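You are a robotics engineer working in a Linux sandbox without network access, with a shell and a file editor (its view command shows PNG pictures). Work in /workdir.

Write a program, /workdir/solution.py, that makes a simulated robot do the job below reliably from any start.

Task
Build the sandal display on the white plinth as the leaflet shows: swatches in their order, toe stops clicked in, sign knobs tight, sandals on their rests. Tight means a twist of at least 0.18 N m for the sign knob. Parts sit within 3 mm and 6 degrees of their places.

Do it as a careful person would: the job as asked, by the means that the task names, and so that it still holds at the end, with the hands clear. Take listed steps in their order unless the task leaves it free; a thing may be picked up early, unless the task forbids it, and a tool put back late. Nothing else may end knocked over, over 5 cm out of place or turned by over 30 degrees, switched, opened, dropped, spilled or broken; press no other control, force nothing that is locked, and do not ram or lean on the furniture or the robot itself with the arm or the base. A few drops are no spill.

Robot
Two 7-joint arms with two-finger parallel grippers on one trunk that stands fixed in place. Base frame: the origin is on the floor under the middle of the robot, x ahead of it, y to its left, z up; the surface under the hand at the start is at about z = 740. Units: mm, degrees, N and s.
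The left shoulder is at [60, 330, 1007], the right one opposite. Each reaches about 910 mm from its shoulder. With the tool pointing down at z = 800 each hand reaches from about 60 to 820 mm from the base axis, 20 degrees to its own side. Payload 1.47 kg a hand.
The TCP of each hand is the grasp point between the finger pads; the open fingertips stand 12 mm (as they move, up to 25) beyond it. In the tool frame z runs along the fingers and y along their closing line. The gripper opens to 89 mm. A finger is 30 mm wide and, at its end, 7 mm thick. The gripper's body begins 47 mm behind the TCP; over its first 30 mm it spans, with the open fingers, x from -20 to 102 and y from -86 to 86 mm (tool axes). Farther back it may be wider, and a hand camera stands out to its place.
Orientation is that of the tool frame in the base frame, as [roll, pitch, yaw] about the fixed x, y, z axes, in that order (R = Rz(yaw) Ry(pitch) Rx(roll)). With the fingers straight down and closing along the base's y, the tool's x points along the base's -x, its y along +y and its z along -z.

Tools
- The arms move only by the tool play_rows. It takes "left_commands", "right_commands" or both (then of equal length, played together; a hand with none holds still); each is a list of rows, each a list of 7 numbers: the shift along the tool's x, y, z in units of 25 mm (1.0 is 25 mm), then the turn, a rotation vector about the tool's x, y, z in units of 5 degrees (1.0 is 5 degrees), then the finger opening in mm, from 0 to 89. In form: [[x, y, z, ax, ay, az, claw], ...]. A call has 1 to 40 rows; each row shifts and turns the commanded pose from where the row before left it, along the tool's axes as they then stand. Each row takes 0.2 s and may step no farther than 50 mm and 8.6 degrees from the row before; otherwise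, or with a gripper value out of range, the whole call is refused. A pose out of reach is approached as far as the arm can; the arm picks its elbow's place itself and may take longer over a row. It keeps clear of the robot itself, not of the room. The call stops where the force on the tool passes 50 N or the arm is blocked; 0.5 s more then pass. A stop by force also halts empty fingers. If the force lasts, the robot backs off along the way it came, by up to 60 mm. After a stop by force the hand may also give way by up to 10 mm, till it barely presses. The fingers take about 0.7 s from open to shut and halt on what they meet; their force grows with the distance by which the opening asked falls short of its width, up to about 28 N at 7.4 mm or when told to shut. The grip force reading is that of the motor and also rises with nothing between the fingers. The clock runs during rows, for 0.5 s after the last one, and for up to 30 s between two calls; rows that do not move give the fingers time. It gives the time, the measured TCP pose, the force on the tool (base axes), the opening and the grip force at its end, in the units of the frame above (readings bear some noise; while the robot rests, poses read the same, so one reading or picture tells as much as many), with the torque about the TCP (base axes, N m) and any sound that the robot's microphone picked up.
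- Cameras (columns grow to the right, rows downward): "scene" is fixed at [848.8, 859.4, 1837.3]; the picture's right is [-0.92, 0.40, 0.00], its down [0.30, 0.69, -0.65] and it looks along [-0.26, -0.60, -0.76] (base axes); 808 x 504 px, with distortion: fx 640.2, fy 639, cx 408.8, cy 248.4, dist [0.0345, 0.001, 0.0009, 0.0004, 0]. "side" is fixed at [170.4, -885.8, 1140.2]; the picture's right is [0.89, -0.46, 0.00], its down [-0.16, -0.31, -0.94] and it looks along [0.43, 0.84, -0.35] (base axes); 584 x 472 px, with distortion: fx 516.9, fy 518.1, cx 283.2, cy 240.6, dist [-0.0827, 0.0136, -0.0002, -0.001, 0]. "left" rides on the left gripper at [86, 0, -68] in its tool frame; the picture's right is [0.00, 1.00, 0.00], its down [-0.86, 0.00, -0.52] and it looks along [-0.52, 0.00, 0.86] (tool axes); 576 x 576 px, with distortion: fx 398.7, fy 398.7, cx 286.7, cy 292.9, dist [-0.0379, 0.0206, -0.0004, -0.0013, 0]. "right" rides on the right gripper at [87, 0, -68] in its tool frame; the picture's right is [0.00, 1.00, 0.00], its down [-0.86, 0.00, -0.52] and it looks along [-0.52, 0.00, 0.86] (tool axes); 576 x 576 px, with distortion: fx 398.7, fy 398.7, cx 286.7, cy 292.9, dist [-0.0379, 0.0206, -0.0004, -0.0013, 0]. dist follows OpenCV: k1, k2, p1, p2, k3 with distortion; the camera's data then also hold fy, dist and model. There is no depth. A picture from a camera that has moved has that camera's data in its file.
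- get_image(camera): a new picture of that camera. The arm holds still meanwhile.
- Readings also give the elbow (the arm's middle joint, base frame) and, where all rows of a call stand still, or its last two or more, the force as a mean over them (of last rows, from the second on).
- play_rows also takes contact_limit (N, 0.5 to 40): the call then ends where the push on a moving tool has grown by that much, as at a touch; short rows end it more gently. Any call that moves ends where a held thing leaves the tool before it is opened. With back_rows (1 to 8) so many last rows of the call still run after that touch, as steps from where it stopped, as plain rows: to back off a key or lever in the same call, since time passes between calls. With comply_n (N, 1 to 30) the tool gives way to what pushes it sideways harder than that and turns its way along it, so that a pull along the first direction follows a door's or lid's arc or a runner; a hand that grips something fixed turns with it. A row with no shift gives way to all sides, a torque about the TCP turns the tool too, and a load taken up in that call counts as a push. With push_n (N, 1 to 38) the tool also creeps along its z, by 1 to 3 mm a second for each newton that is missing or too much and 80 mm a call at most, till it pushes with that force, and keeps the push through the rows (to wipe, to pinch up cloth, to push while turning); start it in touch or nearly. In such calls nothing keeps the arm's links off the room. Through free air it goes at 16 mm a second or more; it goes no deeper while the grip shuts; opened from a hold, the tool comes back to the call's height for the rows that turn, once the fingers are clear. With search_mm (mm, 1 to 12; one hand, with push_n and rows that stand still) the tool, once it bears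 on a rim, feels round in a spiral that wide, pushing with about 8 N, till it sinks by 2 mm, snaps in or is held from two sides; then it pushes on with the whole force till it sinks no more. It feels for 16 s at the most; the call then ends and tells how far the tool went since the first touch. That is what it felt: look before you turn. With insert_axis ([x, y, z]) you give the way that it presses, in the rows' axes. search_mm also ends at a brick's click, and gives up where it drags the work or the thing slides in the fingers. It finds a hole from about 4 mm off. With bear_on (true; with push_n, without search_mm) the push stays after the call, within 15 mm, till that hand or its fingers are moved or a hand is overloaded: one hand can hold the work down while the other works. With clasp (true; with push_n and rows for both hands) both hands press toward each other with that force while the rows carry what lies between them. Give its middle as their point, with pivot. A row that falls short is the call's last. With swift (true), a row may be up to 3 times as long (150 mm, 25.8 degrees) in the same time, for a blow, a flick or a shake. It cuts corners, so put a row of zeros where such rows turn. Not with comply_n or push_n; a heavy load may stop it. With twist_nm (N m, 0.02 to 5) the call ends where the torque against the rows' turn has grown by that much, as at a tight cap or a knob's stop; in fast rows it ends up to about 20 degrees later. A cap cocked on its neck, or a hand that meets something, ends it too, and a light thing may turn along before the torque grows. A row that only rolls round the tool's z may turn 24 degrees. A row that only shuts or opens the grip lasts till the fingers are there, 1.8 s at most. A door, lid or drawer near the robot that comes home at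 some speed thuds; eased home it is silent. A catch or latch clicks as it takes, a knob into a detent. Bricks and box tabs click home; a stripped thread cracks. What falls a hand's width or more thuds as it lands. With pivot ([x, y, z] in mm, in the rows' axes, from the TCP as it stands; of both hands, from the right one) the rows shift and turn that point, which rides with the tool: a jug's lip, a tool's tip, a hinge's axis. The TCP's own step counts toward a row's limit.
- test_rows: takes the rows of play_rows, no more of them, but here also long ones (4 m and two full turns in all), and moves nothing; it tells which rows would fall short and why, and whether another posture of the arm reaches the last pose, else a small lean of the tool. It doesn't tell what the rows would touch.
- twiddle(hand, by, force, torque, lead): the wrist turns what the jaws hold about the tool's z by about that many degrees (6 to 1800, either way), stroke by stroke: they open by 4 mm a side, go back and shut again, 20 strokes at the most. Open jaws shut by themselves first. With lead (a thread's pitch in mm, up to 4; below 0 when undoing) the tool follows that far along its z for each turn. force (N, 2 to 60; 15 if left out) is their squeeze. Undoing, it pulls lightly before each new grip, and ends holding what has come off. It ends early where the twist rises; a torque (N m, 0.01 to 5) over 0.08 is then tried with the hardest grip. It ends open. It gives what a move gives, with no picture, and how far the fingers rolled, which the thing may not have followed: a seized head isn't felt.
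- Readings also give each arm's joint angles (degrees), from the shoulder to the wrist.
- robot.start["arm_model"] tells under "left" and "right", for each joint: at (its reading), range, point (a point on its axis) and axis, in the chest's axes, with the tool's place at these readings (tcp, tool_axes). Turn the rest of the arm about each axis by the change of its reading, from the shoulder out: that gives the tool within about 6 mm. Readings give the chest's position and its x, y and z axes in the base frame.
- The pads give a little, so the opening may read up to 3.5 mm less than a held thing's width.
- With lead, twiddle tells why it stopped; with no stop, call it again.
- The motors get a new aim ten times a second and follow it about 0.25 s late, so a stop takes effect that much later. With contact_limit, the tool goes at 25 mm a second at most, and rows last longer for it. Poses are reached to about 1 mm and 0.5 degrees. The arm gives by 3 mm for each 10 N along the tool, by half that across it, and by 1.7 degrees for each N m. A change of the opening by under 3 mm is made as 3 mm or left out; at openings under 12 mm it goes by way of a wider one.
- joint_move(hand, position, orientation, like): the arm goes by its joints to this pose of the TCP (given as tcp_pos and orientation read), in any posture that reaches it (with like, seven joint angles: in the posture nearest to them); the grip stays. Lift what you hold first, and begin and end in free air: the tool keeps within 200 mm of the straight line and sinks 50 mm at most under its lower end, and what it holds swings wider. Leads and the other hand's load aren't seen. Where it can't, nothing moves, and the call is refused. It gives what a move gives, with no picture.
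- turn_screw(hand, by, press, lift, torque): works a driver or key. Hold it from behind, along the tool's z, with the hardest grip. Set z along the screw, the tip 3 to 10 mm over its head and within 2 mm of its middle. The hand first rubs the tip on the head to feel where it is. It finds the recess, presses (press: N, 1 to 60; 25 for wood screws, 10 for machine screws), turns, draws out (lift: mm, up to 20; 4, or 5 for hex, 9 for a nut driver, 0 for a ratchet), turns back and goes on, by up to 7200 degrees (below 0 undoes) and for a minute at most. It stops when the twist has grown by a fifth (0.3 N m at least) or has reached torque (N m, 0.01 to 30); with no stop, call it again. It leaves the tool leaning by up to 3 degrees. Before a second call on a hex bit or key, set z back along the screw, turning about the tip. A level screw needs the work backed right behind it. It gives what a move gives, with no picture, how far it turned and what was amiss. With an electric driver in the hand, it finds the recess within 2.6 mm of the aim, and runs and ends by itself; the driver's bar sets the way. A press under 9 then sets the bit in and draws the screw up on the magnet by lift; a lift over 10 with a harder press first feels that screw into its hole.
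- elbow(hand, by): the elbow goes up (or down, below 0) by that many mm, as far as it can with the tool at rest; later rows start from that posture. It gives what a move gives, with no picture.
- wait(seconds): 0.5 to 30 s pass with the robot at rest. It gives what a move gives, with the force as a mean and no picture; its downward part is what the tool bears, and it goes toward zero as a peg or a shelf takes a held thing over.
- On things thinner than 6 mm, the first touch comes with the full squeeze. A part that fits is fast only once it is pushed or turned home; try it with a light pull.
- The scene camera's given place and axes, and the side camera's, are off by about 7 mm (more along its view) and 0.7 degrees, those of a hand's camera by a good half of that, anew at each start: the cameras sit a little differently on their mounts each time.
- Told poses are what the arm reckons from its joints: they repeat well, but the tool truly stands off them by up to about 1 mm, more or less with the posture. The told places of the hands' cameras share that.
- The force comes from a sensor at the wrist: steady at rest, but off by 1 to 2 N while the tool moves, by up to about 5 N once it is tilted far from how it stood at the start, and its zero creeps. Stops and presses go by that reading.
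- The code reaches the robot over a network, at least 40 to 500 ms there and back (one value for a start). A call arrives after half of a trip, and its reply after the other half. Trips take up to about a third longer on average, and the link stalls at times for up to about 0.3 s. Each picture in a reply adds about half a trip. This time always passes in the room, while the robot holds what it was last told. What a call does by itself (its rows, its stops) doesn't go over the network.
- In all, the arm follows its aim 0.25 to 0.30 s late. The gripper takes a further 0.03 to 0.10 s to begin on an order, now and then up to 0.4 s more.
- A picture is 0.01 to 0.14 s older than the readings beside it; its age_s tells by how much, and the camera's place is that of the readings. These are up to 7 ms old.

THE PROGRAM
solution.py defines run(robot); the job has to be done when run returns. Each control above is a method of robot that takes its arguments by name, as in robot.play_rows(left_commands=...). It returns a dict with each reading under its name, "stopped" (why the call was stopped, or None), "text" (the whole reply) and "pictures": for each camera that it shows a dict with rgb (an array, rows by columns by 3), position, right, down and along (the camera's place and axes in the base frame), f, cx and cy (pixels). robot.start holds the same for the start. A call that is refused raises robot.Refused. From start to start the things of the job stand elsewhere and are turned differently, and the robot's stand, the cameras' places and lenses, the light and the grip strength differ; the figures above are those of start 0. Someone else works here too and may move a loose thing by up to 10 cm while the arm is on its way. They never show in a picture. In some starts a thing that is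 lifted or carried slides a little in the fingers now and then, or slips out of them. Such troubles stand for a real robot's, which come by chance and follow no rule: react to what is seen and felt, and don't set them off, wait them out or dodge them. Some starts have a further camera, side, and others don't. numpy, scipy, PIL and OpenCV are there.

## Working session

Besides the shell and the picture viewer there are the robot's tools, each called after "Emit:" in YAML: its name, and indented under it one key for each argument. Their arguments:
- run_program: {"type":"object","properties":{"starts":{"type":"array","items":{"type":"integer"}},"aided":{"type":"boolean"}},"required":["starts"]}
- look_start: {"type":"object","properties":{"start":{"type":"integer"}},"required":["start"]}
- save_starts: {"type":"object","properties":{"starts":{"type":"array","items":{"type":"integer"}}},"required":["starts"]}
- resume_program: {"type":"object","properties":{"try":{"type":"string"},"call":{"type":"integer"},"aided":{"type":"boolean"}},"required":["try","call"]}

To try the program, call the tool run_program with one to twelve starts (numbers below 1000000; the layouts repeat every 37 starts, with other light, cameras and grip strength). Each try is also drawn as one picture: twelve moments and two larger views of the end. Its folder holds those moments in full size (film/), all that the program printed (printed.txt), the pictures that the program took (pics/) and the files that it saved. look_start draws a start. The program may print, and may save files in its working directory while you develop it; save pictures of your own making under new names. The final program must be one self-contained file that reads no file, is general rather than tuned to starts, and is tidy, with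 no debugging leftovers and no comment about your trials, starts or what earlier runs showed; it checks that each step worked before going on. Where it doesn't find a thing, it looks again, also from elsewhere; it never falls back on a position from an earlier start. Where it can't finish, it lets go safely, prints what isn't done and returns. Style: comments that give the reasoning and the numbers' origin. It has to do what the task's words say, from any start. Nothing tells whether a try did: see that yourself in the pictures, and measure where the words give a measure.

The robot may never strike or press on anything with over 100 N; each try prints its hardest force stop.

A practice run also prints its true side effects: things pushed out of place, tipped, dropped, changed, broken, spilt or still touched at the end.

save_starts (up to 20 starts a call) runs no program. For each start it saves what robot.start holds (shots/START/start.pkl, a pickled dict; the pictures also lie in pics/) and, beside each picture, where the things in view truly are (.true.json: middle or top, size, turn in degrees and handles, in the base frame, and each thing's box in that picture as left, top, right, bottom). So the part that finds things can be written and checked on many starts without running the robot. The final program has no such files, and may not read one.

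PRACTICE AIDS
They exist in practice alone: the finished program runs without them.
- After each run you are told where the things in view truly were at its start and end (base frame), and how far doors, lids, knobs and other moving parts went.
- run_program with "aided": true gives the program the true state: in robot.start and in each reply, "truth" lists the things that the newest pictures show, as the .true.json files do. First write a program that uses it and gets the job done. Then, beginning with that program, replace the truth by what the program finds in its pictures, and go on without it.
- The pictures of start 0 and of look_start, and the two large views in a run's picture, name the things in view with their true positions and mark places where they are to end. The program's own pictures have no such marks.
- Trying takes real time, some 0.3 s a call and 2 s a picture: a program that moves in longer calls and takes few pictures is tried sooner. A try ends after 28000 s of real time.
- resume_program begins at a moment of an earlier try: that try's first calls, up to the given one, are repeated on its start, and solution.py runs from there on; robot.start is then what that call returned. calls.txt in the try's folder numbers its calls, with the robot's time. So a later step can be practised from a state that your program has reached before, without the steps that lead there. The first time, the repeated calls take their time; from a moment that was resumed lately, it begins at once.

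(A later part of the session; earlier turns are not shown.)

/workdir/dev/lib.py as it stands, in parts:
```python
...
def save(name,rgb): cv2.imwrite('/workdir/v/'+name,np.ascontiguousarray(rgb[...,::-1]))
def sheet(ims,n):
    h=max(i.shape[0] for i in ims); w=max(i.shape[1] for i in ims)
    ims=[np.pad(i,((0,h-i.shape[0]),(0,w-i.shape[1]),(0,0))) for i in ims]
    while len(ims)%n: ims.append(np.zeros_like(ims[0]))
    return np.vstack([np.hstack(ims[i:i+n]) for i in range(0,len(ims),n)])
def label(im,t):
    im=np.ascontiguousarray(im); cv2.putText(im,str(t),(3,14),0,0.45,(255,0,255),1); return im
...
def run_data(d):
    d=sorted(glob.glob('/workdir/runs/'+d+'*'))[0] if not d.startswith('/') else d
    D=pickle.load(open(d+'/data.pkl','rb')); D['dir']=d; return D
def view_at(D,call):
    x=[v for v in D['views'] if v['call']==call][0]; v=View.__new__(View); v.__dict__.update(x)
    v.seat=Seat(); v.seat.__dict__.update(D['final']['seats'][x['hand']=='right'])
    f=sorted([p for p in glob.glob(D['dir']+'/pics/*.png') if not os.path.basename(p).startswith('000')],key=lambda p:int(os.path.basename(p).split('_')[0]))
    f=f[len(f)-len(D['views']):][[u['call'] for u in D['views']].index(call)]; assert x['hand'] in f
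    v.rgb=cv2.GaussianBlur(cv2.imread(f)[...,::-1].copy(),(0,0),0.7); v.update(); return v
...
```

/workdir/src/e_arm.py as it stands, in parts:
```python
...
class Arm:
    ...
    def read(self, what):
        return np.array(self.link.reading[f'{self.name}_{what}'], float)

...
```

Emit:
run_program:
  starts: [191,196,199,200,202,206,215,216,220]
  aided: true

```text
start 191: the program ran to its end; ended at 1854 s after 1227 calls; force stops 0; side effects: none; picture: runs/027_start191/film.png
truly, at the start (base frame, mm): yellow leather swatch middle [731.0, -208.0, 761.0], turned 18.0 degrees; black leather swatch middle [811.0, -248.0, 753.0], turned -88.0 degrees; green leather swatch middle [714.0, -427.0, 761.0], turned -1.0 degrees; red leather swatch middle [784.0, -415.0, 761.0], turned -152.0 degrees; blue leather swatch middle [753.0, -307.0, 761.0], turned 90.0 degrees; ticket holder middle [475.0, -436.0, 762.0], turned -118.0 degrees; display ticket middle [453.0, 402.0, 773.0], turned -90.0 degrees; short post middle [615.0, 405.0, 787.0], turned 90.0 degrees; shoe rest middle [564.0, 320.0, 781.0], turned -180.0 degrees; sign pole middle [670.0, 405.0, 853.0], turned 90.0 degrees; chalk two-strap sandal middle [565.0, 216.0, 774.0], turned -180.0 degrees; long post middle [615.0, -415.0, 802.0], turned 90.0 degrees; shoe rest middle [564.0, -330.0, 781.0], turned -180.0 degrees; sign pole middle [670.0, -415.0, 853.0], turned 90.0 degrees; chalk two-strap sandal middle [549.0, -234.0, 774.0], turned -173.0 degrees; display sign middle [720.0, 327.0, 777.0], turned 85.0 degrees
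truly, at the end (base frame, mm): yellow leather swatch middle [469.0, 116.0, 769.0], turned -9.0 degrees; black leather swatch middle [515.0, 117.0, 769.0], turned -139.0 degrees; green leather swatch middle [561.0, 117.0, 769.0], turned 103.0 degrees; red leather swatch middle [607.0, 117.0, 769.0], turned -152.0 degrees; blue leather swatch middle [653.0, 117.0, 769.0], turned 107.0 degrees; ticket holder middle [463.0, -121.0, 770.0], turned -90.0 degrees; display ticket middle [464.0, -121.0, 793.0], turned -90.0 degrees; short post middle [594.0, 44.0, 802.0], turned 90.0 degrees; shoe rest middle [571.0, 45.0, 839.0], turned -180.0 degrees; sign pole middle [733.0, 113.0, 867.0], turned 87.0 degrees; chalk two-strap sandal middle [587.0, 44.0, 872.0], turned -180.0 degrees; long post middle [593.0, -55.0, 817.0], turned 90.0 degrees; shoe rest middle [571.0, -55.0, 869.0], turned -180.0 degrees; sign pole middle [734.0, -122.0, 867.0], turned 88.0 degrees; chalk two-strap sandal middle [587.0, -53.0, 902.0], turned -179.0 degrees; display sign middle [735.0, -4.0, 928.0], turned 90.0 degrees
DONE cpu 121 t 1854 calls 1227

start 196: the program ran to its end; ended at 1490 s after 937 calls; force stops 0; side effects: display stop long on the floor; picture: runs/027_start196/film.png
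truly, at the start (base frame, mm): yellow leather swatch middle [762.0, -254.0, 761.0], turned 108.0 degrees; black leather swatch middle [798.0, -378.0, 752.0], turned -172.0 degrees; green leather swatch middle [725.0, -474.0, 761.0], turned 165.0 degrees; red leather swatch middle [503.0, -533.0, 752.0], turned -148.0 degrees; blue leather swatch middle [716.0, -385.0, 761.0], turned -49.0 degrees; ticket holder middle [673.0, -510.0, 758.0], turned 93.0 degrees; display ticket middle [453.0, 352.0, 773.0], turned -90.0 degrees; short post middle [615.0, 355.0, 787.0], turned 90.0 degrees; shoe rest middle [564.0, 270.0, 781.0], turned -180.0 degrees; sign pole middle [670.0, 355.0, 853.0], turned 90.0 degrees; chalk two-strap sandal middle [565.0, 166.0, 774.0], turned -180.0 degrees; long post middle [615.0, -465.0, 802.0], turned 90.0 degrees; shoe rest middle [564.0, -380.0, 781.0], turned -180.0 degrees; sign pole middle [670.0, -465.0, 853.0], turned 90.0 degrees; chalk two-strap sandal middle [565.0, -275.0, 774.0], turned -180.0 degrees; display sign middle [753.0, 250.0, 777.0], turned -90.0 degrees
truly, at the end (base frame, mm): yellow leather swatch middle [468.0, 67.0, 769.0], turned 103.0 degrees; black leather swatch middle [514.0, 67.0, 769.0], turned -155.0 degrees; green leather swatch middle [560.0, 67.0, 769.0], turned 116.0 degrees; red leather swatch middle [606.0, 67.0, 769.0], turned -148.0 degrees; blue leather swatch middle [652.0, 67.0, 769.0], turned -42.0 degrees; ticket holder middle [462.0, -170.0, 770.0], turned 90.0 degrees; display ticket middle [463.0, -169.0, 793.0], turned -89.0 degrees; short post middle [593.0, -6.0, 802.0], turned 90.0 degrees; shoe rest middle [570.0, -6.0, 839.0], turned -180.0 degrees; sign pole middle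 [670.0, 355.0, 853.0], turned 90.0 degrees; chalk two-strap sandal middle [565.0, 166.0, 774.0], turned -180.0 degrees; long post middle [593.0, -105.0, 817.0], turned 90.0 degrees; shoe rest middle [570.0, -105.0, 869.0], turned -180.0 degrees; sign pole middle [670.0, -465.0, 853.0], turned 90.0 degrees; chalk two-strap sandal middle [566.0, -275.0, 774.0], turned -180.0 degrees; display sign middle [753.0, 250.0, 777.0], turned -90.0 degrees
FAILED at 13 right toe stop: Trouble('the right toe stop was not found') cpu 157 t 1489 calls 937

start 199: the program ran to its end; ended at 1521 s after 1011 calls; force stops 0; side effects: none; picture: runs/027_start199/film.png
truly, at the start (base frame, mm): yellow leather swatch middle [703.0, -95.0, 761.0], turned 90.0 degrees; black leather swatch middle [415.0, -81.0, 761.0], turned -93.0 degrees; green leather swatch middle [717.0, -218.0, 761.0], turned -8.0 degrees; red leather swatch middle [746.0, -358.0, 752.0], turned -46.0 degrees; blue leather swatch middle [467.0, -327.0, 761.0], turned 124.0 degrees; ticket holder middle [390.0, -330.0, 762.0], turned 17.0 degrees; display ticket middle [403.0, 502.0, 773.0], turned -90.0 degrees; short post middle [565.0, 505.0, 787.0], turned 90.0 degrees; shoe rest middle [514.0, 420.0, 781.0], turned -180.0 degrees; sign pole middle [620.0, 505.0, 853.0], turned 90.0 degrees; chalk two-strap sandal middle [515.0, 315.0, 774.0], turned -180.0 degrees; long post middle [565.0, -315.0, 802.0], turned 90.0 degrees; shoe rest middle [514.0, -230.0, 781.0], turned -180.0 degrees; sign pole middle [620.0, -315.0, 853.0], turned 90.0 degrees; chalk two-strap sandal middle [513.0, -150.0, 774.0], turned 1.0 degrees; display sign middle [703.0, 400.0, 777.0], turned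 -90.0 degrees
truly, at the end (base frame, mm): yellow leather swatch middle [420.0, 218.0, 769.0], turned 87.0 degrees; black leather swatch middle [466.0, 218.0, 769.0], turned -102.0 degrees; green leather swatch middle [512.0, 218.0, 769.0], turned -5.0 degrees; red leather swatch middle [558.0, 218.0, 769.0], turned 20.0 degrees; blue leather swatch middle [604.0, 218.0, 769.0], turned 154.0 degrees; ticket holder middle [413.0, -18.0, 770.0], turned 90.0 degrees; display ticket middle [414.0, -18.0, 793.0], turned -90.0 degrees; short post middle [544.0, 145.0, 802.0], turned 90.0 degrees; shoe rest middle [522.0, 145.0, 839.0], turned 180.0 degrees; sign pole middle [684.0, 213.0, 867.0], turned 88.0 degrees; chalk two-strap sandal middle [539.0, 144.0, 872.0], turned 179.0 degrees; long post middle [544.0, 45.0, 817.0], turned 90.0 degrees; shoe rest middle [521.0, 46.0, 869.0], turned -180.0 degrees; sign pole middle [684.0, -23.0, 867.0], turned 88.0 degrees; chalk two-strap sandal middle [536.0, 47.0, 902.0], turned -179.0 degrees; display sign middle [685.0, 95.0, 928.0], turned -90.0 degrees
DONE cpu 105 t 1521 calls 1011

start 200: the program ran to its end; ended at 1974 s after 1227 calls; force stops 0; side effects: none; picture: runs/027_start200/film.png
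truly, at the start (base frame, mm): yellow leather swatch middle [731.0, -221.0, 761.0], turned 4.0 degrees; black leather swatch middle [589.0, -509.0, 756.0], turned -43.0 degrees; green leather swatch middle [710.0, -400.0, 761.0], turned -156.0 degrees; red leather swatch middle [704.0, -288.0, 761.0], turned -4.0 degrees; blue leather swatch middle [657.0, -295.0, 761.0], turned -91.0 degrees; ticket holder middle [411.0, -448.0, 762.0], turned 110.0 degrees; display ticket middle [403.0, 352.0, 773.0], turned -90.0 degrees; short post middle [565.0, 355.0, 787.0], turned 90.0 degrees; shoe rest middle [514.0, 270.0, 781.0], turned -180.0 degrees; sign pole middle [620.0, 355.0, 853.0], turned 90.0 degrees; chalk two-strap sandal middle [515.0, 165.0, 774.0], turned -180.0 degrees; long post middle [565.0, -465.0, 802.0], turned 90.0 degrees; shoe rest middle [514.0, -380.0, 781.0], turned -180.0 degrees; sign pole middle [620.0, -465.0, 853.0], turned 90.0 degrees; chalk two-strap sandal middle [515.0, -275.0, 774.0], turned -180.0 degrees; display sign middle [703.0, 250.0, 777.0], turned -90.0 degrees
truly, at the end (base frame, mm): yellow leather swatch middle [420.0, 67.0, 769.0], turned 7.0 degrees; black leather swatch middle [466.0, 68.0, 769.0], turned -19.0 degrees; green leather swatch middle [512.0, 68.0, 769.0], turned -158.0 degrees; red leather swatch middle [558.0, 67.0, 769.0], turned 1.0 degrees; blue leather swatch middle [604.0, 67.0, 769.0], turned 26.0 degrees; ticket holder middle [413.0, -169.0, 770.0], turned 90.0 degrees; display ticket middle [414.0, -169.0, 793.0], turned -90.0 degrees; short post middle [544.0, -5.0, 802.0], turned 90.0 degrees; shoe rest middle [522.0, -5.0, 839.0], turned 180.0 degrees; sign pole middle [685.0, 63.0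, 867.0], turned 88.0 degrees; chalk two-strap sandal middle [540.0, -6.0, 872.0], turned 180.0 degrees; long post middle [544.0, -105.0, 817.0], turned 90.0 degrees; shoe rest middle [521.0, -105.0, 869.0], turned 180.0 degrees; sign pole middle [684.0, -174.0, 867.0], turned 89.0 degrees; chalk two-strap sandal middle [538.0, -104.0, 902.0], turned -180.0 degrees; display sign middle [684.0, -55.0, 928.0], turned -90.0 degrees
DONE cpu 127 t 1974 calls 1227

start 202: the program ran to its end; ended at 1246 s after 723 calls; force stops 0; side effects: none; picture: runs/027_start202/film.png
truly, at the start (base frame, mm): yellow leather swatch middle [753.0, -245.0, 761.0], turned 90.0 degrees; black leather swatch middle [523.0, -484.0, 761.0], turned 39.0 degrees; green leather swatch middle [726.0, -315.0, 761.0], turned -45.0 degrees; red leather swatch middle [792.0, -508.0, 752.0], turned -26.0 degrees; blue leather swatch middle [877.0, -358.0, 752.0], turned 138.0 degrees; ticket holder middle [445.0, -506.0, 759.0], turned -123.0 degrees; display ticket middle [453.0, 352.0, 773.0], turned -90.0 degrees; short post middle [615.0, 355.0, 787.0], turned 90.0 degrees; shoe rest middle [564.0, 270.0, 781.0], turned -180.0 degrees; sign pole middle [670.0, 355.0, 853.0], turned 90.0 degrees; chalk two-strap sandal middle [565.0, 166.0, 774.0], turned -180.0 degrees; long post middle [615.0, -465.0, 802.0], turned 90.0 degrees; shoe rest middle [564.0, -380.0, 781.0], turned -180.0 degrees; sign pole middle [670.0, -465.0, 853.0], turned 90.0 degrees; chalk two-strap sandal middle [565.0, -275.0, 774.0], turned -180.0 degrees; display sign middle [753.0, 250.0, 777.0], turned -90.0 degrees
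truly, at the end (base frame, mm): yellow leather swatch middle [475.0, 56.0, 769.0], turned 98.0 degrees; black leather swatch middle [521.0, 57.0, 769.0], turned 38.0 degrees; green leather swatch middle [567.0, 58.0, 769.0], turned -36.0 degrees; red leather swatch middle [613.0, 58.0, 769.0], turned 31.0 degrees; blue leather swatch middle [659.0, 58.0, 769.0], turned -169.0 degrees; ticket holder middle [471.0, -181.0, 770.0], turned -89.0 degrees; display ticket middle [472.0, -180.0, 793.0], turned -89.0 degrees; short post middle [600.0, -15.0, 802.0], turned 91.0 degrees; shoe rest middle [578.0, -15.0, 839.0], turned -179.0 degrees; sign pole middle [739.0, 55.0, 867.0], turned 91.0 degrees; chalk two-strap sandal middle [569.0, 155.0, 774.0], turned -179.0 degrees; long post middle [601.0, -115.0, 817.0], turned 91.0 degrees; shoe rest middle [578.0, -116.0, 869.0], turned -179.0 degrees; sign pole middle [742.0, -181.0, 867.0], turned 91.0 degrees; chalk two-strap sandal middle [574.0, -286.0, 774.0], turned -179.0 degrees; display sign middle [756.0, 242.0, 777.0], turned -89.0 degrees
FAILED at 16 sign: Trouble('no grip brings the sign to its place') cpu 110 t 1245 calls 723

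start 206: the program ran to its end; ended at 1144 s after 858 calls; force stops 0; side effects: display stop long on the floor; picture: runs/027_start206/film.png
truly, at the start (base frame, mm): yellow leather swatch middle [678.0, 18.0, 761.0], turned 166.0 degrees; black leather swatch middle [417.0, -422.0, 753.0], turned -179.0 degrees; green leather swatch middle [616.0, -202.0, 761.0], turned -81.0 degrees; red leather swatch middle [699.0, -293.0, 752.0], turned 158.0 degrees; blue leather swatch middle [670.0, -137.0, 761.0], turned -153.0 degrees; ticket holder middle [352.0, -360.0, 762.0], turned -90.0 degrees; display ticket middle [353.0, 452.0, 773.0], turned -90.0 degrees; short post middle [515.0, 455.0, 787.0], turned 90.0 degrees; shoe rest middle [464.0, 370.0, 781.0], turned -180.0 degrees; sign pole middle [570.0, 455.0, 853.0], turned 90.0 degrees; chalk two-strap sandal middle [465.0, 266.0, 774.0], turned -180.0 degrees; long post middle [515.0, -365.0, 802.0], turned 90.0 degrees; shoe rest middle [464.0, -280.0, 781.0], turned -180.0 degrees; sign pole middle [570.0, -365.0, 853.0], turned 90.0 degrees; chalk two-strap sandal middle [465.0, -175.0, 774.0], turned -180.0 degrees; display sign middle [653.0, 350.0, 777.0], turned -90.0 degrees
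truly, at the end (base frame, mm): yellow leather swatch middle [369.0, 167.0, 769.0], turned 175.0 degrees; black leather swatch middle [415.0, 167.0, 769.0], turned -172.0 degrees; green leather swatch middle [461.0, 168.0, 769.0], turned -80.0 degrees; red leather swatch middle [507.0, 168.0, 769.0], turned 160.0 degrees; blue leather swatch middle [553.0, 168.0, 769.0], turned -157.0 degrees; ticket holder middle [362.0, -70.0, 770.0], turned -90.0 degrees; display ticket middle [364.0, -69.0, 793.0], turned -90.0 degrees; short post middle [493.0, 95.0, 802.0], turned 90.0 degrees; shoe rest middle [471.0, 94.0, 839.0], turned -180.0 degrees; sign pole middle [570.0, 455.0, 853.0], turned 90.0 degrees; chalk two-strap sandal middle [465.0, 266.0, 774.0], turned -180.0 degrees; long post middle [493.0, -6.0, 817.0], turned 90.0 degrees; shoe rest middle [470.0, -5.0, 869.0], turned -180.0 degrees; sign pole middle [570.0, -365.0, 853.0], turned 90.0 degrees; chalk two-strap sandal middle [465.0, -175.0, 774.0], turned -180.0 degrees; display sign middle [653.0, 350.0, 777.0], turned -90.0 degrees
FAILED at 13 right toe stop: Trouble('the right toe stop was not found') cpu 158 t 1144 calls 858

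start 215: the program ran to its end; ended at 1010 s after 636 calls; force stops 0; side effects: none; picture: runs/027_start215/film.png
truly, at the start (base frame, mm): yellow leather swatch middle [779.0, -234.0, 761.0], turned -105.0 degrees; black leather swatch middle [710.0, -357.0, 761.0], turned 51.0 degrees; green leather swatch middle [759.0, -188.0, 761.0], turned -144.0 degrees; red leather swatch middle [620.0, -410.0, 752.0], turned -117.0 degrees; blue leather swatch middle [725.0, -240.0, 761.0], turned -76.0 degrees; ticket holder middle [536.0, -422.0, 752.0], turned -180.0 degrees; display ticket middle [453.0, 452.0, 773.0], turned -90.0 degrees; short post middle [615.0, 455.0, 787.0], turned 90.0 degrees; shoe rest middle [564.0, 370.0, 781.0], turned -180.0 degrees; sign pole middle [670.0, 455.0, 853.0], turned 90.0 degrees; chalk two-strap sandal middle [565.0, 266.0, 774.0], turned -180.0 degrees; long post middle [615.0, -365.0, 802.0], turned 90.0 degrees; shoe rest middle [564.0, -280.0, 781.0], turned -180.0 degrees; sign pole middle [670.0, -365.0, 853.0], turned 90.0 degrees; chalk two-strap sandal middle [573.0, -175.0, 774.0], turned 171.0 degrees; display sign middle [753.0, 350.0, 777.0], turned -90.0 degrees
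truly, at the end (base frame, mm): yellow leather swatch middle [468.0, 165.0, 769.0], turned -99.0 degrees; black leather swatch middle [514.0, 166.0, 769.0], turned 38.0 degrees; green leather swatch middle [560.0, 165.0, 769.0], turned -128.0 degrees; red leather swatch middle [606.0, 166.0, 769.0], turned -138.0 degrees; blue leather swatch middle [652.0, 167.0, 769.0], turned -71.0 degrees; ticket holder middle [464.0, -72.0, 770.0], turned -89.0 degrees; display ticket middle [466.0, -72.0, 793.0], turned -89.0 degrees; short post middle [593.0, 94.0, 802.0], turned 91.0 degrees; shoe rest middle [571.0, 94.0, 839.0], turned -179.0 degrees; sign pole middle [732.0, 163.0, 867.0], turned 90.0 degrees; chalk two-strap sandal middle [566.0, 266.0, 774.0], turned -180.0 degrees; long post middle [594.0, -6.0, 817.0], turned 91.0 degrees; shoe rest middle [571.0, -6.0, 869.0], turned -179.0 degrees; sign pole middle [778.0, -92.0, 755.0], turned 5.0 degrees; chalk two-strap sandal middle [574.0, -175.0, 774.0], turned 171.0 degrees; display sign middle [753.0, 350.0, 777.0], turned -90.0 degrees
FAILED at 15 right sign pole: Trouble('no grip brings the right sign pole to its place') cpu 103 t 1010 calls 636

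start 216: the program ran to its end; ended at 1571 s after 1011 calls; force stops 0; side effects: display stop long on the floor; picture: runs/027_start216/film.png
truly, at the start (base frame, mm): yellow leather swatch middle [697.0, -434.0, 761.0], turned 35.0 degrees; black leather swatch middle [750.0, -430.0, 756.0], turned 69.0 degrees; green leather swatch middle [764.0, -539.0, 753.0], turned 92.0 degrees; red leather swatch middle [749.0, -484.0, 752.0], turned 141.0 degrees; blue leather swatch middle [727.0, -202.0, 761.0], turned 171.0 degrees; ticket holder middle [375.0, -573.0, 752.0], turned -20.0 degrees; display ticket middle [403.0, 302.0, 773.0], turned -90.0 degrees; short post middle [565.0, 305.0, 787.0], turned 90.0 degrees; shoe rest middle [514.0, 220.0, 781.0], turned -180.0 degrees; sign pole middle [620.0, 305.0, 853.0], turned 90.0 degrees; chalk two-strap sandal middle [505.0, 99.0, 774.0], turned -1.0 degrees; long post middle [565.0, -515.0, 802.0], turned 90.0 degrees; shoe rest middle [514.0, -430.0, 781.0], turned -180.0 degrees; sign pole middle [620.0, -515.0, 853.0], turned 90.0 degrees; chalk two-strap sandal middle [548.0, -336.0, 774.0], turned 7.0 degrees; display sign middle [703.0, 200.0, 777.0], turned -90.0 degrees
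truly, at the end (base frame, mm): yellow leather swatch middle [419.0, 16.0, 769.0], turned 26.0 degrees; black leather swatch middle [464.0, 16.0, 769.0], turned 128.0 degrees; green leather swatch middle [511.0, 17.0, 769.0], turned 169.0 degrees; red leather swatch middle [556.0, 17.0, 769.0], turned 145.0 degrees; blue leather swatch middle [602.0, 17.0, 769.0], turned 174.0 degrees; ticket holder middle [413.0, -221.0, 770.0], turned 91.0 degrees; display ticket middle [415.0, -221.0, 793.0], turned -89.0 degrees; short post middle [543.0, -56.0, 802.0], turned 90.0 degrees; shoe rest middle [521.0, -56.0, 839.0], turned -180.0 degrees; sign pole middle [620.0, 305.0, 853.0], turned 90.0 degrees; chalk two-strap sandal middle [504.0, 99.0, 774.0], turned -1.0 degrees; long post middle [543.0, -156.0, 817.0], turned 90.0 degrees; shoe rest middle [520.0, -156.0, 869.0], turned -180.0 degrees; sign pole middle [620.0, -515.0, 853.0], turned 90.0 degrees; chalk two-strap sandal middle [616.0, -346.0, 774.0], turned 8.0 degrees; display sign middle [703.0, 200.0, 777.0], turned -90.0 degrees
FAILED at 13 right toe stop: Trouble('the right toe stop was not found') cpu 195 t 1571 calls 1011

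start 220: the program ran to its end; ended at 306 s after 152 calls; force stops 0; side effects: none; picture: runs/027_start220/film.png
truly, at the start (base frame, mm): yellow leather swatch middle [725.0, -243.0, 761.0], turned 46.0 degrees; black leather swatch middle [741.0, -297.0, 761.0], turned 21.0 degrees; green leather swatch middle [799.0, -346.0, 752.0], turned -4.0 degrees; red leather swatch middle [707.0, -458.0, 761.0], turned 22.0 degrees; blue leather swatch middle [753.0, -357.0, 761.0], turned 90.0 degrees; ticket holder middle [556.0, -524.0, 752.0], turned 179.0 degrees; display ticket middle [453.0, 352.0, 773.0], turned -90.0 degrees; short post middle [615.0, 355.0, 787.0], turned 90.0 degrees; shoe rest middle [564.0, 270.0, 781.0], turned -180.0 degrees; sign pole middle [670.0, 355.0, 853.0], turned 90.0 degrees; chalk two-strap sandal middle [565.0, 166.0, 774.0], turned -180.0 degrees; long post middle [615.0, -465.0, 802.0], turned 90.0 degrees; shoe rest middle [564.0, -380.0, 781.0], turned -180.0 degrees; sign pole middle [670.0, -465.0, 853.0], turned 90.0 degrees; chalk two-strap sandal middle [565.0, -275.0, 774.0], turned -180.0 degrees; display sign middle [753.0, 250.0, 777.0], turned -90.0 degrees
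truly, at the end (base frame, mm): yellow leather swatch middle [725.0, -243.0, 761.0], turned 46.0 degrees; black leather swatch middle [741.0, -297.0, 761.0], turned 21.0 degrees; green leather swatch middle [799.0, -346.0, 752.0], turned -4.0 degrees; red leather swatch middle [707.0, -458.0, 761.0], turned 22.0 degrees; blue leather swatch middle [654.0, 69.0, 769.0], turned 138.0 degrees; ticket holder middle [556.0, -524.0, 752.0], turned 179.0 degrees; display ticket middle [453.0, 352.0, 773.0], turned -90.0 degrees; short post middle [615.0, 355.0, 787.0], turned 90.0 degrees; shoe rest middle [564.0, 270.0, 781.0], turned -180.0 degrees; sign pole middle [670.0, 355.0, 853.0], turned 90.0 degrees; chalk two-strap sandal middle [565.0, 166.0, 774.0], turned -180.0 degrees; long post middle [615.0, -465.0, 802.0], turned 90.0 degrees; shoe rest middle [564.0, -380.0, 781.0], turned -180.0 degrees; sign pole middle [670.0, -465.0, 853.0], turned 90.0 degrees; chalk two-strap sandal middle [565.0, -275.0, 774.0], turned -180.0 degrees; display sign middle [753.0, 250.0, 777.0], turned -90.0 degrees
FAILED at 2 swatch 2 of 5: Trouble('no grip brings the red swatch to its place') cpu 119 t 305 calls 152
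```

```bash
cd /workdir; for s in 196 206 216; do echo "=== $s"; awk '/===== 13/{f=1} f' runs/027_start$s/log.txt | cut -c1-230 | head -48; done
```

```text
=== 196
 455  781 ===== 13 right toe stop
 455  781 miss right toe stop 378.8 4.2 
 456  781 plan right toe stop right 0.1 grip 12.7 [ 0.   0.  32.4] 0 open 28.7 headings 45 42 way True
 459  786 confirm right toe stop 0.48 160.03 [ 0.8 -0.2 -0.3] [-0.3  0.5  0.1]
 462  792 gripped right toe stop 12.9 12.7 
 466  797 in hand right toe stop  0.26 -0.4 0.34 109 [-0.7  0.1 -0.5] -3.6  
 466  797 confirm right shoe rest 0.73 959.48 [-0.4  0.3 -0.1] [ 1.4 -0.1  0.3]
 471  804   touch 0.1 of 5.7 [-1.3 -0.5  1. ]
 471  804   seated 0.1 [-0.4  0.6  0.1] [-1.3 -0.5  1. ]
 472  806     > play_rows  ['heard: thud']
 473  807     > play_rows  ['heard: thud, thud, thud']
 474  807 confirm right toe stop 0.0 160.95 [-0.  0. -0.] [-0. -0. -0.]
 480  814 examine right toe stop [('right toe stop', 0.03, 4)]
 483  818 examine right toe stop [('right toe stop', 0.03, 3)]
 492  828 search right toe stop []
 501  840 search right toe stop []
 517  862 search right toe stop []
 533  884 search right toe stop []
 552  915 search right toe stop [(0.19, array([-127.,  129.,    9.]))]
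 568  938 search right toe stop []
 568  938 TROUBLE the right toe stop was not found
 580  956 search right toe stop []
 589  969 search right toe stop []
 605  993 search right toe stop []
 621 1018 search right toe stop []
 639 1044 search right toe stop []
 656 1072 search right toe stop []
 656 1072 TROUBLE the right toe stop was not found
 662 1082 plinth 0.81 [-0.3 -1.1 -0. ] 0.36
 673 1099 search right toe stop []
 683 1113 search right toe stop []
 699 1136 search right toe stop []
 715 1158 search right toe stop []
 734 1187 search right toe stop []
 750 1210 search right toe stop []
 750 1210 TROUBLE the right toe stop was not found
 761 1226 search right toe stop []
 770 1239 search right toe stop []
 786 1264 search right toe stop []
 802 1289 search right toe stop []
 820 1316 search right toe stop []
 838 1344 search right toe stop []
 838 1344 TROUBLE the right toe stop was not found
 844 1355 plinth 0.76 [-0.7 -0.5 -0. ] 0.36
 856 1373 search right toe stop []
 866 1388 search right toe stop []
 883 1411 search right toe stop []
 899 1432 search right toe stop []
=== 206
 454  665 ===== 13 right toe stop
 454  665 miss right toe stop 378.8 4.9 
 457  669 plan right toe stop right 4.3 grip 12.7 [ 0.   0.  32.4] 0 open 28.7 headings 30 26 way True
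 460  672 confirm right toe stop 0.65 141.93 [ 0.5 -0.2 -0.2] [-0.4  0.3  0. ]
 463  678 gripped right toe stop 12.8 12.7 
 467  682 in hand right toe stop  0.1 1.8 0.42 91 [0.2 0.1 1.8] -3.3  
 467  682 confirm right shoe rest 0.68 815.33 [-0.  -0.1 -0.1] [ 0.6 -0.1  0.2]
 472  688   touch 0.0 of 5.7 [-0.4  0.   2.8]
 472  688   seated 0.0 [-0.6  0.3 -0. ] [-0.4  0.   2.8]
 473  689     > play_rows  ['heard: thud, thud, thud']
 475  691 confirm right toe stop 0.01 143.65 [ 0.  0. -0.] [-0.  0. -0.]
 481  696 examine right toe stop [('right toe stop', 0.08, 4)]
 484  700 examine right toe stop [('right toe stop', 0.06, 5)]
 493  708 search right toe stop []
 502  718 search right toe stop [(0.2, array([-129.,  117.,    6.])), (0.15, array([-132., -119.,   33.]))]
 518  737 search right toe stop []
 534  755 search right toe stop []
 554  781 search right toe stop []
 561  787     test_rows: left : row 2, 3 (row 2: joint 1 at its end (1 is at the shoulder); short by 9.0 mm and 5.0 degrees; another posture of the arm re
 570  797 search right toe stop []
 570  797 TROUBLE the right toe stop was not found
 571  797     test_rows: left : row 3 (row 3: joint 1 at its end (1 is at the shoulder); short by 46.0 mm and 7.0 degrees; another posture of the arm reac
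 581  808 search right toe stop []
 584  814     > play_rows  ['left hand out of reach, approached as far as the arm can: row 7 (row 7: joint 1 at its end (1 is at the shoulder); short by 10.0 mm and 5.0 degrees)']
 584  814 TROUBLE the left arm did not get there: it fell short
 591  821 plinth 0.75 [-0.9 -0.6 -0. ] 0.16
 597  829     > elbow  ['left hand out of reach, approached as far as the arm can: row 1']
 601  832 search right toe stop []
 611  845 search right toe stop [(0.16, array([-127.,  125.,    9.]))]
 630  868 search right toe stop []
 646  888 search right toe stop []
 664  910 search right toe stop []
 680  928 search right toe stop []
 680  928 TROUBLE the right toe stop was not found
 689  939 search right toe stop []
 698  950 search right toe stop [(0.17, array([-127.,  125.,    5.]))]
 714  969 search right toe stop []
 730  991 search right toe stop []
 749 1014 search right toe stop []
 765 1034 search right toe stop []
 765 1034 TROUBLE the right toe stop was not found
 771 1041 plinth 0.74 [-0.6 -1.2 -0. ] 0.22
 781 1052 search right toe stop []
 791 1064 search right toe stop [(0.21, array([-123.,  122.,    5.]))]
 807 1083 search right toe stop []
 823 1101 search right toe stop []
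 842 1126 search right toe stop []
 858 1144 search right toe stop []
=== 216
 589  978 ===== 13 right toe stop
 589  978 miss right toe stop 380.3 4.3 
 590  978 plan right toe stop right 0.3 grip 12.7 [ 0.   0.  32.4] 0 open 28.7 headings 105 103 way True
 593  984 confirm right toe stop 0.27 142.64 [-1.9  0.2 -0.2] [ 0.2 -0.1 -0.2]
 593  984 TROUBLE the right toe stop is not where it was
 601  996 examine right toe stop [('right toe stop', 0.46, 2)]
 601  996 doubles [81. 20.]
 601  996 located right toe stop (array([ -35.9, -410.7,    9.8]), 10.2, -67.9, '')
 601  996 miss right toe stop 381.5 9.7 
 602  996 plan right toe stop right 0.9 grip 12.7 [ 0.   0.  36.4] 0 open 28.7 headings -78 -76 way True
 605  999 confirm right toe stop 0.62 91.2 [ 0.3 -0.2 -0.1] [0.3 0.  0. ]
 608 1004 gripped right toe stop 12.7 12.7 
 612 1009 in hand right toe stop SLID 0.11 -1.0 0.56 82 [-2.7 -0.1 -1. ] -10.3  
 612 1009 confirm right shoe rest 0.87 811.94 [ 0.1 -1.5 -0.2] [-0.7 -0.3 -0.1]
 617 1016   touch 0.3 of 5.7 [-0.4 -0.9  0.9]
 617 1016   seated 0.3 [-0.  -0.4  0.3] [-0.4 -0.9  0.9]
 619 1019     > play_rows  ['heard: thud, thud']
 620 1019 confirm right toe stop 0.0 128.3 [-0.  0.  0.] [-0. -0. -0.]
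 626 1025 examine right toe stop [('right toe stop', 0.04, 4)]
 629 1029 examine right toe stop [('right toe stop', 0.05, 4)]
 639 1040 search right toe stop []
 649 1054 search right toe stop [(0.18, array([-120.,  126.,    6.]))]
 659 1067     > elbow  ['right hand out of reach, approached as far as the arm can: row 1']
 668 1078 search right toe stop []
 685 1100 search right toe stop []
 705 1130 search right toe stop [(0.21, array([-124.,  131.,   11.]))]
 721 1152 search right toe stop []
 721 1152 TROUBLE the right toe stop was not found
 728 1164 plinth 0.73 [-0.1  0.7 -0. ] 0.14
 740 1182 search right toe stop []
 752 1202 search right toe stop [(0.18, array([-129., -118.,   40.])), (0.17, array([-123., -123.,   24.]))]
 770 1225 search right toe stop []
 786 1246 search right toe stop []
 804 1271 search right toe stop []
 821 1296 search right toe stop [(0.2, array([-125.,  120.,    9.]))]
 821 1296 TROUBLE the right toe stop was not found
 832 1312 search right toe stop []
 844 1332 search right toe stop [(0.17, array([-121., -122.,   22.])), (0.17, array([-129., -119.,   40.]))]
 862 1355 search right toe stop []
 878 1376 search right toe stop []
 896 1401 search right toe stop []
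 913 1426 search right toe stop [(0.18, array([-126.,  120.,    7.]))]
 913 1426 TROUBLE the right toe stop was not found
 919 1436 plinth 0.77 [ 0.5  0.2 -0. ] 0.15
 930 1454 search right toe stop []
 942 1474 search right toe stop [(0.18, array([-123., -123.,   25.])), (0.15, array([-128., -117.,   38.]))]
 960 1498 search right toe stop []
 976 1520 search right toe stop []
```

```bash
cd /workdir; cat > /tmp/p1.py <<'EOF'
exec(open('/workdir/dev/lib.py').read())
ims=[]
for run,calls in (('027_start196',(459,466,474)),('027_start206',(460,467,475)),('027_start216',(605,612,620))):
    D=run_data(run)
    for c in calls:
        v=view_at(D,c); im=((v.rgb/255.)**0.7*255).astype(np.uint8)
        ims.append(label(cv2.resize(im[130:450,128:448],(480,480),interpolation=cv2.INTER_CUBIC),'%s %d'%(run,c)))
save('a.png',sheet(ims,3))
EOF
python /tmp/p1.py; for s in 191 196 199 200 202 206 215 216; do echo "=== $s"; awk '/===== 12/{f=1} /===== 14/{f=0} f' runs/027_start$s/log.txt | cut -c1-200 | grep -v "search\|test_rows" | head -34 | grep "plan\|in hand\|confirm.*rest\|touch\|peck\|seated\|press\|heard\|askew"; done
```

```text
=== 191
 487  777 plan left toe stop left 4.1 grip 12.7 [ 0.   0.  32.4] 0 open 28.7 headings 75 78 way True
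 497  790 in hand left toe stop  0.37 -0.6 0.45 105 [-0.4  0.1 -0.6] -2.8  
 497  790 confirm left shoe rest 0.86 824.12 [0.1 0.4 0.1] [ 0.8 -0.4  0.5]
 502  797   touch -0.8 of 5.7 [0.1 0.  0. ]
 502  797   seated -0.8 [-0.4 -0.9 -0.9] [0.1 0.  0. ]
 534  844     > play_rows  ['heard: snap']
 534  844   press [24.4 26.6] [array([ 0.5, -1. , -8.8]), array([-0.3,  1.2,  1.7])] 1 0.0
 543  858 confirm left shoe rest 0.85 777.51 [-0.2  0.4  0. ] [ 0.  -0.2 -0.1]
 543  858 askew 0.36 {err [0.8 1.1 0.5] tilt 5/5 yaw 0/-180}
 546  863 plan right toe stop right 4.3 grip 12.7 [ 0.   0.  32.4] 0 open 28.7 headings 30 28 way True
 558  878 in hand right toe stop  0.21 -1.2 0.3 105 [ 0.4 -0.1 -1.2] 2.0  
 558  878 confirm right shoe rest 0.81 928.88 [-0.2 -0.3  0.1] [ 0.9 -0.3  0.2]
 563  885   touch -0.1 of 5.7 [-0.1  0.2  0.7]
 563  885   seated -0.1 [-0.4 -0.3 -0.1] [-0.1  0.2  0.7]
 573  894 plan right toe stop right 0.1 grip 12.7 [ 0.   0.  36.4] 0 open 28.7 headings 86 88 way True
=== 196
 383  671 plan left toe stop left 4.1 grip 12.7 [ 0.   0.  32.4] 0 open 28.7 headings 75 78 way True
 393  685 in hand left toe stop  0.29 -1.3 0.51 97 [-0.4  0.1 -1.3] -3.3  
 393  685 confirm left shoe rest 0.71 765.56 [-1.2 -0.7 -0. ] [1.1 0.5 0.2]
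 398  693   touch 0.3 of 5.7 [-2.   0.3  0.4]
 398  693   seated 0.3 [-0.2  0.1  0.3] [-2.   0.3  0.4]
 408  702 plan left toe stop left 0.1 grip 12.7 [ 0.   0.  36.4] 0 open 28.7 headings 16 18 way True
 417  714 in hand left toe stop  0.37 0.4 0.47 97 [-0.7 -0.1  0.4] -2.3  
 417  714 confirm left shoe rest 0.84 763.03 [-0.1  0.4  0.1] [ 0.2 -0.4 -0.1]
 422  721   touch -0.6 of 5.7 [-0.5  0.2 -0.1]
 422  721   seated -0.6 [-0.8  0.5 -0.7] [-0.5  0.2 -0.1]
 445  764     > play_rows  ['heard: snap']
 445  764   press [17.7 18.4] [array([ 0.5,  1. , -6.1]), array([ 0.2, -0.5,  0.9])] 1 0.0
 455  781 confirm left shoe rest 0.77 789.72 [-0.2  0.1  0. ] [ 0.1 -0.4  0.3]
 455  781 askew 0.41 {err [ 2.  -0.7  1. ] tilt 5/5 yaw 0/-180}
 456  781 plan right toe stop right 0.1 grip 12.7 [ 0.   0.  32.4] 0 open 28.7 headings 45 42 way True
 466  797 in hand right toe stop  0.26 -0.4 0.34 109 [-0.7  0.1 -0.5] -3.6  
 466  797 confirm right shoe rest 0.73 959.48 [-0.4  0.3 -0.1] [ 1.4 -0.1  0.3]
=== 199
 368  527 plan left toe stop left 0.4 grip 12.7 [ 0.   0.  32.4] 0 open 28.7 headings 30 32 way True
 378  543 in hand left toe stop  0.25 0.3 0.3 100 [-1.   0.1  0.2] -3.8  
 378  543 confirm left shoe rest 0.78 834.89 [ 0.1 -0.1  0.1] [ 1.1 -0.9  0.4]
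 380  546   touch -0.4 of 5.7 [ 0.3 -0.3  0. ]
 380  546   seated -0.4 [-0.2  0.1 -0.5] [ 0.3 -0.3  0. ]
 390  555 plan left toe stop left 0.1 grip 12.7 [ 0.   0.  36.4] 0 open 28.7 headings 95 94 way True
 417  596     > play_rows  ['heard: snap']
 417  596   press [24.1 25.3] [array([ 0.3, -0.8, -9.2]), array([-0.8,  1.4,  2. ])] 1 0.0
 426  610 confirm left shoe rest 0.81 772.99 [-0.3  0.8  0.1] [ 0.  -0.4  0.1]
 426  610 askew 0.33 {err [ 0.4 -0.4  0.5] tilt 5/5 yaw 0/-180}
 430  616 plan right toe stop right 4.4 grip 12.7 [ 0.   0.  32.4] 0 open 28.7 headings -30 -33 way True
 440  630 in hand right toe stop  0.35 0.2 0.41 105 [0.3 0.1 0.2] -2.1  
 440  630 confirm right shoe rest 0.82 802.32 [ 0.3 -0.9 -0. ] [-1.  -0.9 -0.1]
 445  637   touch -0.7 of 5.7 [-1.3  0.7  0.4]
 445  637   seated -0.7 [-0.5  0.2 -0.7] [-1.3  0.7  0.4]
=== 200
 371  561 plan left toe stop left 5.0 grip 12.7 [ 0.   0.  32.4] 0 open 28.7 headings 90 93 way True
 380  574 in hand left toe stop  0.32 0.3 0.38 93 [-0.5  0.1  0.3] -2.5  
 380  574 confirm left shoe rest 0.82 762.95 [-0.4  1.3 -0.2] [ 0.8 -0.1  0.2]
 385  580   touch -0.3 of 5.7 [ 0.5  0.5 -0.8]
 385  580   seated -0.3 [-1.   0.5 -0.4] [ 0.5  0.5 -0.8]
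 414  628     > play_rows  ['heard: snap']
 414  628   press [18.2 19.1] [array([ 0.6,  1.1, -6.8]), array([-0.1, -1.1,  0.7])] 1 0.0
 423  644 confirm left shoe rest 0.87 789.04 [-0.3 -1.   0.1] [-0.2 -0.2  0. ]
 423  644 askew 0.14 {err [ 0.  -0.7  0. ] tilt 5/5 yaw 0/-180}
 424  644 plan right toe stop right 0.1 grip 12.7 [ 0.   0.  32.4] 0 open 28.7 headings 45 42 way True
 434  659 in hand right toe stop  0.31 -0.3 0.37 107 [-0.1 -0.1 -0.3] -2.7  
 434  659 confirm right shoe rest 0.86 953.95 [0.2 0.1 0.2] [ 0.7 -0.5  0.3]
 439  666   touch -0.7 of 5.7 [ 0.5 -0.8 -0.1]
 439  666   seated -0.7 [-0.4 -0.1 -0.7] [ 0.5 -0.8 -0.1]
 449  675 plan right toe stop right 0.2 grip 12.7 [ 0.   0.  32.4] 0 open 28.7 headings 4 -2 way True
=== 202
 498  876     > play_rows  ['hardest press of base, trunk or arm so far: 52 N']
 499  877     > elbow  ['hardest press of base, trunk or arm so far: 52 N']
 500  877 plan left toe stop left 4.1 grip 12.7 [ 0.   0.  32.4] 0 open 28.7 headings 76 79 way True
 502  882     > play_rows  ['hardest press of base, trunk or arm so far: 52 N']
 504  884     > play_rows  ['hardest press of base, trunk or arm so far: 52 N']
 505  886     > play_rows  ['hardest press of base, trunk or arm so far: 52 N']
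 506  888     > play_rows  ['hardest press of base, trunk or arm so far: 52 N']
 507  889     > play_rows  ['hardest press of base, trunk or arm so far: 52 N']
 509  893     > play_rows  ['hardest press of base, trunk or arm so far: 52 N']
 510  893 in hand left toe stop  0.41 -1.0 0.52 95 [-0.2 -0.  -1. ] -2.4  
 510  893 confirm left shoe rest 0.88 794.61 [-0.1 -0.1  0.1] [ 0.6 -0.2  0.3]
 511  895     > play_rows  ['hardest press of base, trunk or arm so far: 52 N']
 512  896     > play_rows  ['hardest press of base, trunk or arm so far: 52 N']
 513  898     > play_rows  ['hardest press of base, trunk or arm so far: 52 N']
 514  899     > play_rows  ['hardest press of base, trunk or arm so far: 52 N']
 515  901     > play_rows  ['hardest press of base, trunk or arm so far: 52 N']
 515  901   touch 0.4 of 5.7 [ 0.1 -0.6 -0.1]
 515  901   seated 0.4 [ 0.4 -0.   0.4] [ 0.1 -0.6 -0.1]
 516  903     > play_rows  ['hardest press of base, trunk or arm so far: 52 N']
 517  904     > play_rows  ['hardest press of base, trunk or arm so far: 52 N']
 520  908     > play_rows  ['hardest press of base, trunk or arm so far: 52 N']
 523  912     > play_rows  ['hardest press of base, trunk or arm so far: 52 N']
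 526  917     > play_rows  ['hardest press of base, trunk or arm so far: 52 N']
 528  922     > play_rows  ['hardest press of base, trunk or arm so far: 52 N']
 530  928     > play_rows  ['hardest press of base, trunk or arm so far: 52 N']
=== 206
 407  598 plan left toe stop left 0.5 grip 12.7 [ 0.   0.  32.4] 0 open 28.7 headings -30 -26 way True
 420  614 in hand left toe stop  0.29 -0.0 0.3 98 [-0.3  0.1 -0.1] -3.0  
 420  614 confirm left shoe rest 0.83 767.56 [-0.3  0.3 -0.2] [-0.4  0.   0.1]
 425  621   touch -0.6 of 5.7 [0.5 0.5 0.1]
 425  621   seated -0.6 [ 0.6  0.2 -0.6] [0.5 0.5 0.1]
 445  652     > play_rows  ['heard: snap']
 445  652   press [16.3 17.2] [array([ 0.8, -0.7, -7.2]), array([-0.6,  1.1,  1.7])] 1 0.0
 454  665 confirm left shoe rest 0.84 770.0 [ 0.1 -0.2  0.1] [-0.  -0.5 -0.2]
 454  665 askew 0.01 {err [1.  0.3 0.6] tilt 5/5 yaw -0/-180}
 457  669 plan right toe stop right 4.3 grip 12.7 [ 0.   0.  32.4] 0 open 28.7 headings 30 26 way True
 467  682 in hand right toe stop  0.1 1.8 0.42 91 [0.2 0.1 1.8] -3.3  
 467  682 confirm right shoe rest 0.68 815.33 [-0.  -0.1 -0.1] [ 0.6 -0.1  0.2]
 472  688   touch 0.0 of 5.7 [-0.4  0.   2.8]
 472  688   seated 0.0 [-0.6  0.3 -0. ] [-0.4  0.   2.8]
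 473  689     > play_rows  ['heard: thud, thud, thud']
=== 215
 369  634 plan left toe stop left 4.1 grip 12.7 [ 0.   0.  32.4] 0 open 28.7 headings 75 77 way True
 399  673 plan left toe stop left 37.9 grip 12.7 [24.  0. 25.] 45 open 28.7 headings -149 140 way True
 415  704 in hand left toe stop  0.35 0.1 0.44 130 [-1.7  0.2  2.1] -3.3  
 415  704 confirm left shoe rest 0.77 412.97 [-0.2  0.2 -0. ] [0.4 0.2 0.3]
 420  712   touch -1.0 of 5.7 [-2.7  1.1  1.6]
 420  712   seated -1.0 [-0.4  0.4 -1. ] [-2.7  1.1  1.6]
 452  760     > play_rows  ['heard: snap']
 452  760   press [28.  28.4] [array([ 0.4, -0.3, -8.5]), array([-0.6,  1.3,  2.1])] 1 0.0
 462  776 confirm left shoe rest 0.87 747.72 [-0.1  0.8  0.2] [ 0.  -0.5  0.1]
 462  776 askew 0.61 {err [1.4 0.1 0.8] tilt 5/5 yaw 1/-179}
 466  782 plan right toe stop right 4.4 grip 12.7 [ 0.   0.  32.4] 0 open 28.7 headings -30 -33 way True
 475  795 in hand right toe stop  0.18 0.1 0.24 95 [1.1 0.1 0.1] 2.4  
 475  795 confirm right shoe rest 0.71 890.31 [-0.1 -0.2  0. ] [-0.3 -0.2  0.2]
 480  802   touch -0.2 of 5.7 [0.1 0.2 1.3]
 480  802   seated -0.2 [ 0.3 -0.  -0.2] [0.1 0.2 1.3]
=== 216
 540  898 plan left toe stop left 4.4 grip 12.7 [ 0.   0.  32.4] 0 open 28.7 headings -30 -26 way True
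 550  913 in hand left toe stop  0.4 0.3 0.46 103 [-0.3 -0.1  0.3] -2.0  
 550  913 confirm left shoe rest 0.77 762.26 [-0.4  0.1 -0.2] [-0.8  0.1  0.1]
 555  920   touch -0.8 of 5.7 [-2.2 -0.3  1.2]
 555  920   seated -0.8 [-0.2  0.  -0.8] [-2.2 -0.3  1.2]
 580  962     > play_rows  ['heard: snap']
 580  962   press [20.4 20.9] [array([ 0. ,  0.9, -9.3]), array([-0.4, -1.5,  2.1])] 1 0.0
 589  978 confirm left shoe rest 0.8 736.88 [-0.4 -0.4  0. ] [ 0.6 -0.1 -0.6]
 589  978 askew -0.43 {err [ 1.1 -0.3  0.7] tilt 4/5 yaw -0/-180}
 590  978 plan right toe stop right 0.3 grip 12.7 [ 0.   0.  32.4] 0 open 28.7 headings 105 103 way True
 602  996 plan right toe stop right 0.9 grip 12.7 [ 0.   0.  36.4] 0 open 28.7 headings -78 -76 way True
 612 1009 in hand right toe stop SLID 0.11 -1.0 0.56 82 [-2.7 -0.1 -1. ] -10.3  
 612 1009 confirm right shoe rest 0.87 811.94 [ 0.1 -1.5 -0.2] [-0.7 -0.3 -0.1]
 617 1016   touch 0.3 of 5.7 [-0.4 -0.9  0.9]
 617 1016   seated 0.3 [-0.  -0.4  0.3] [-0.4 -0.9  0.9]
 619 1019     > play_rows  ['heard: thud, thud']
```

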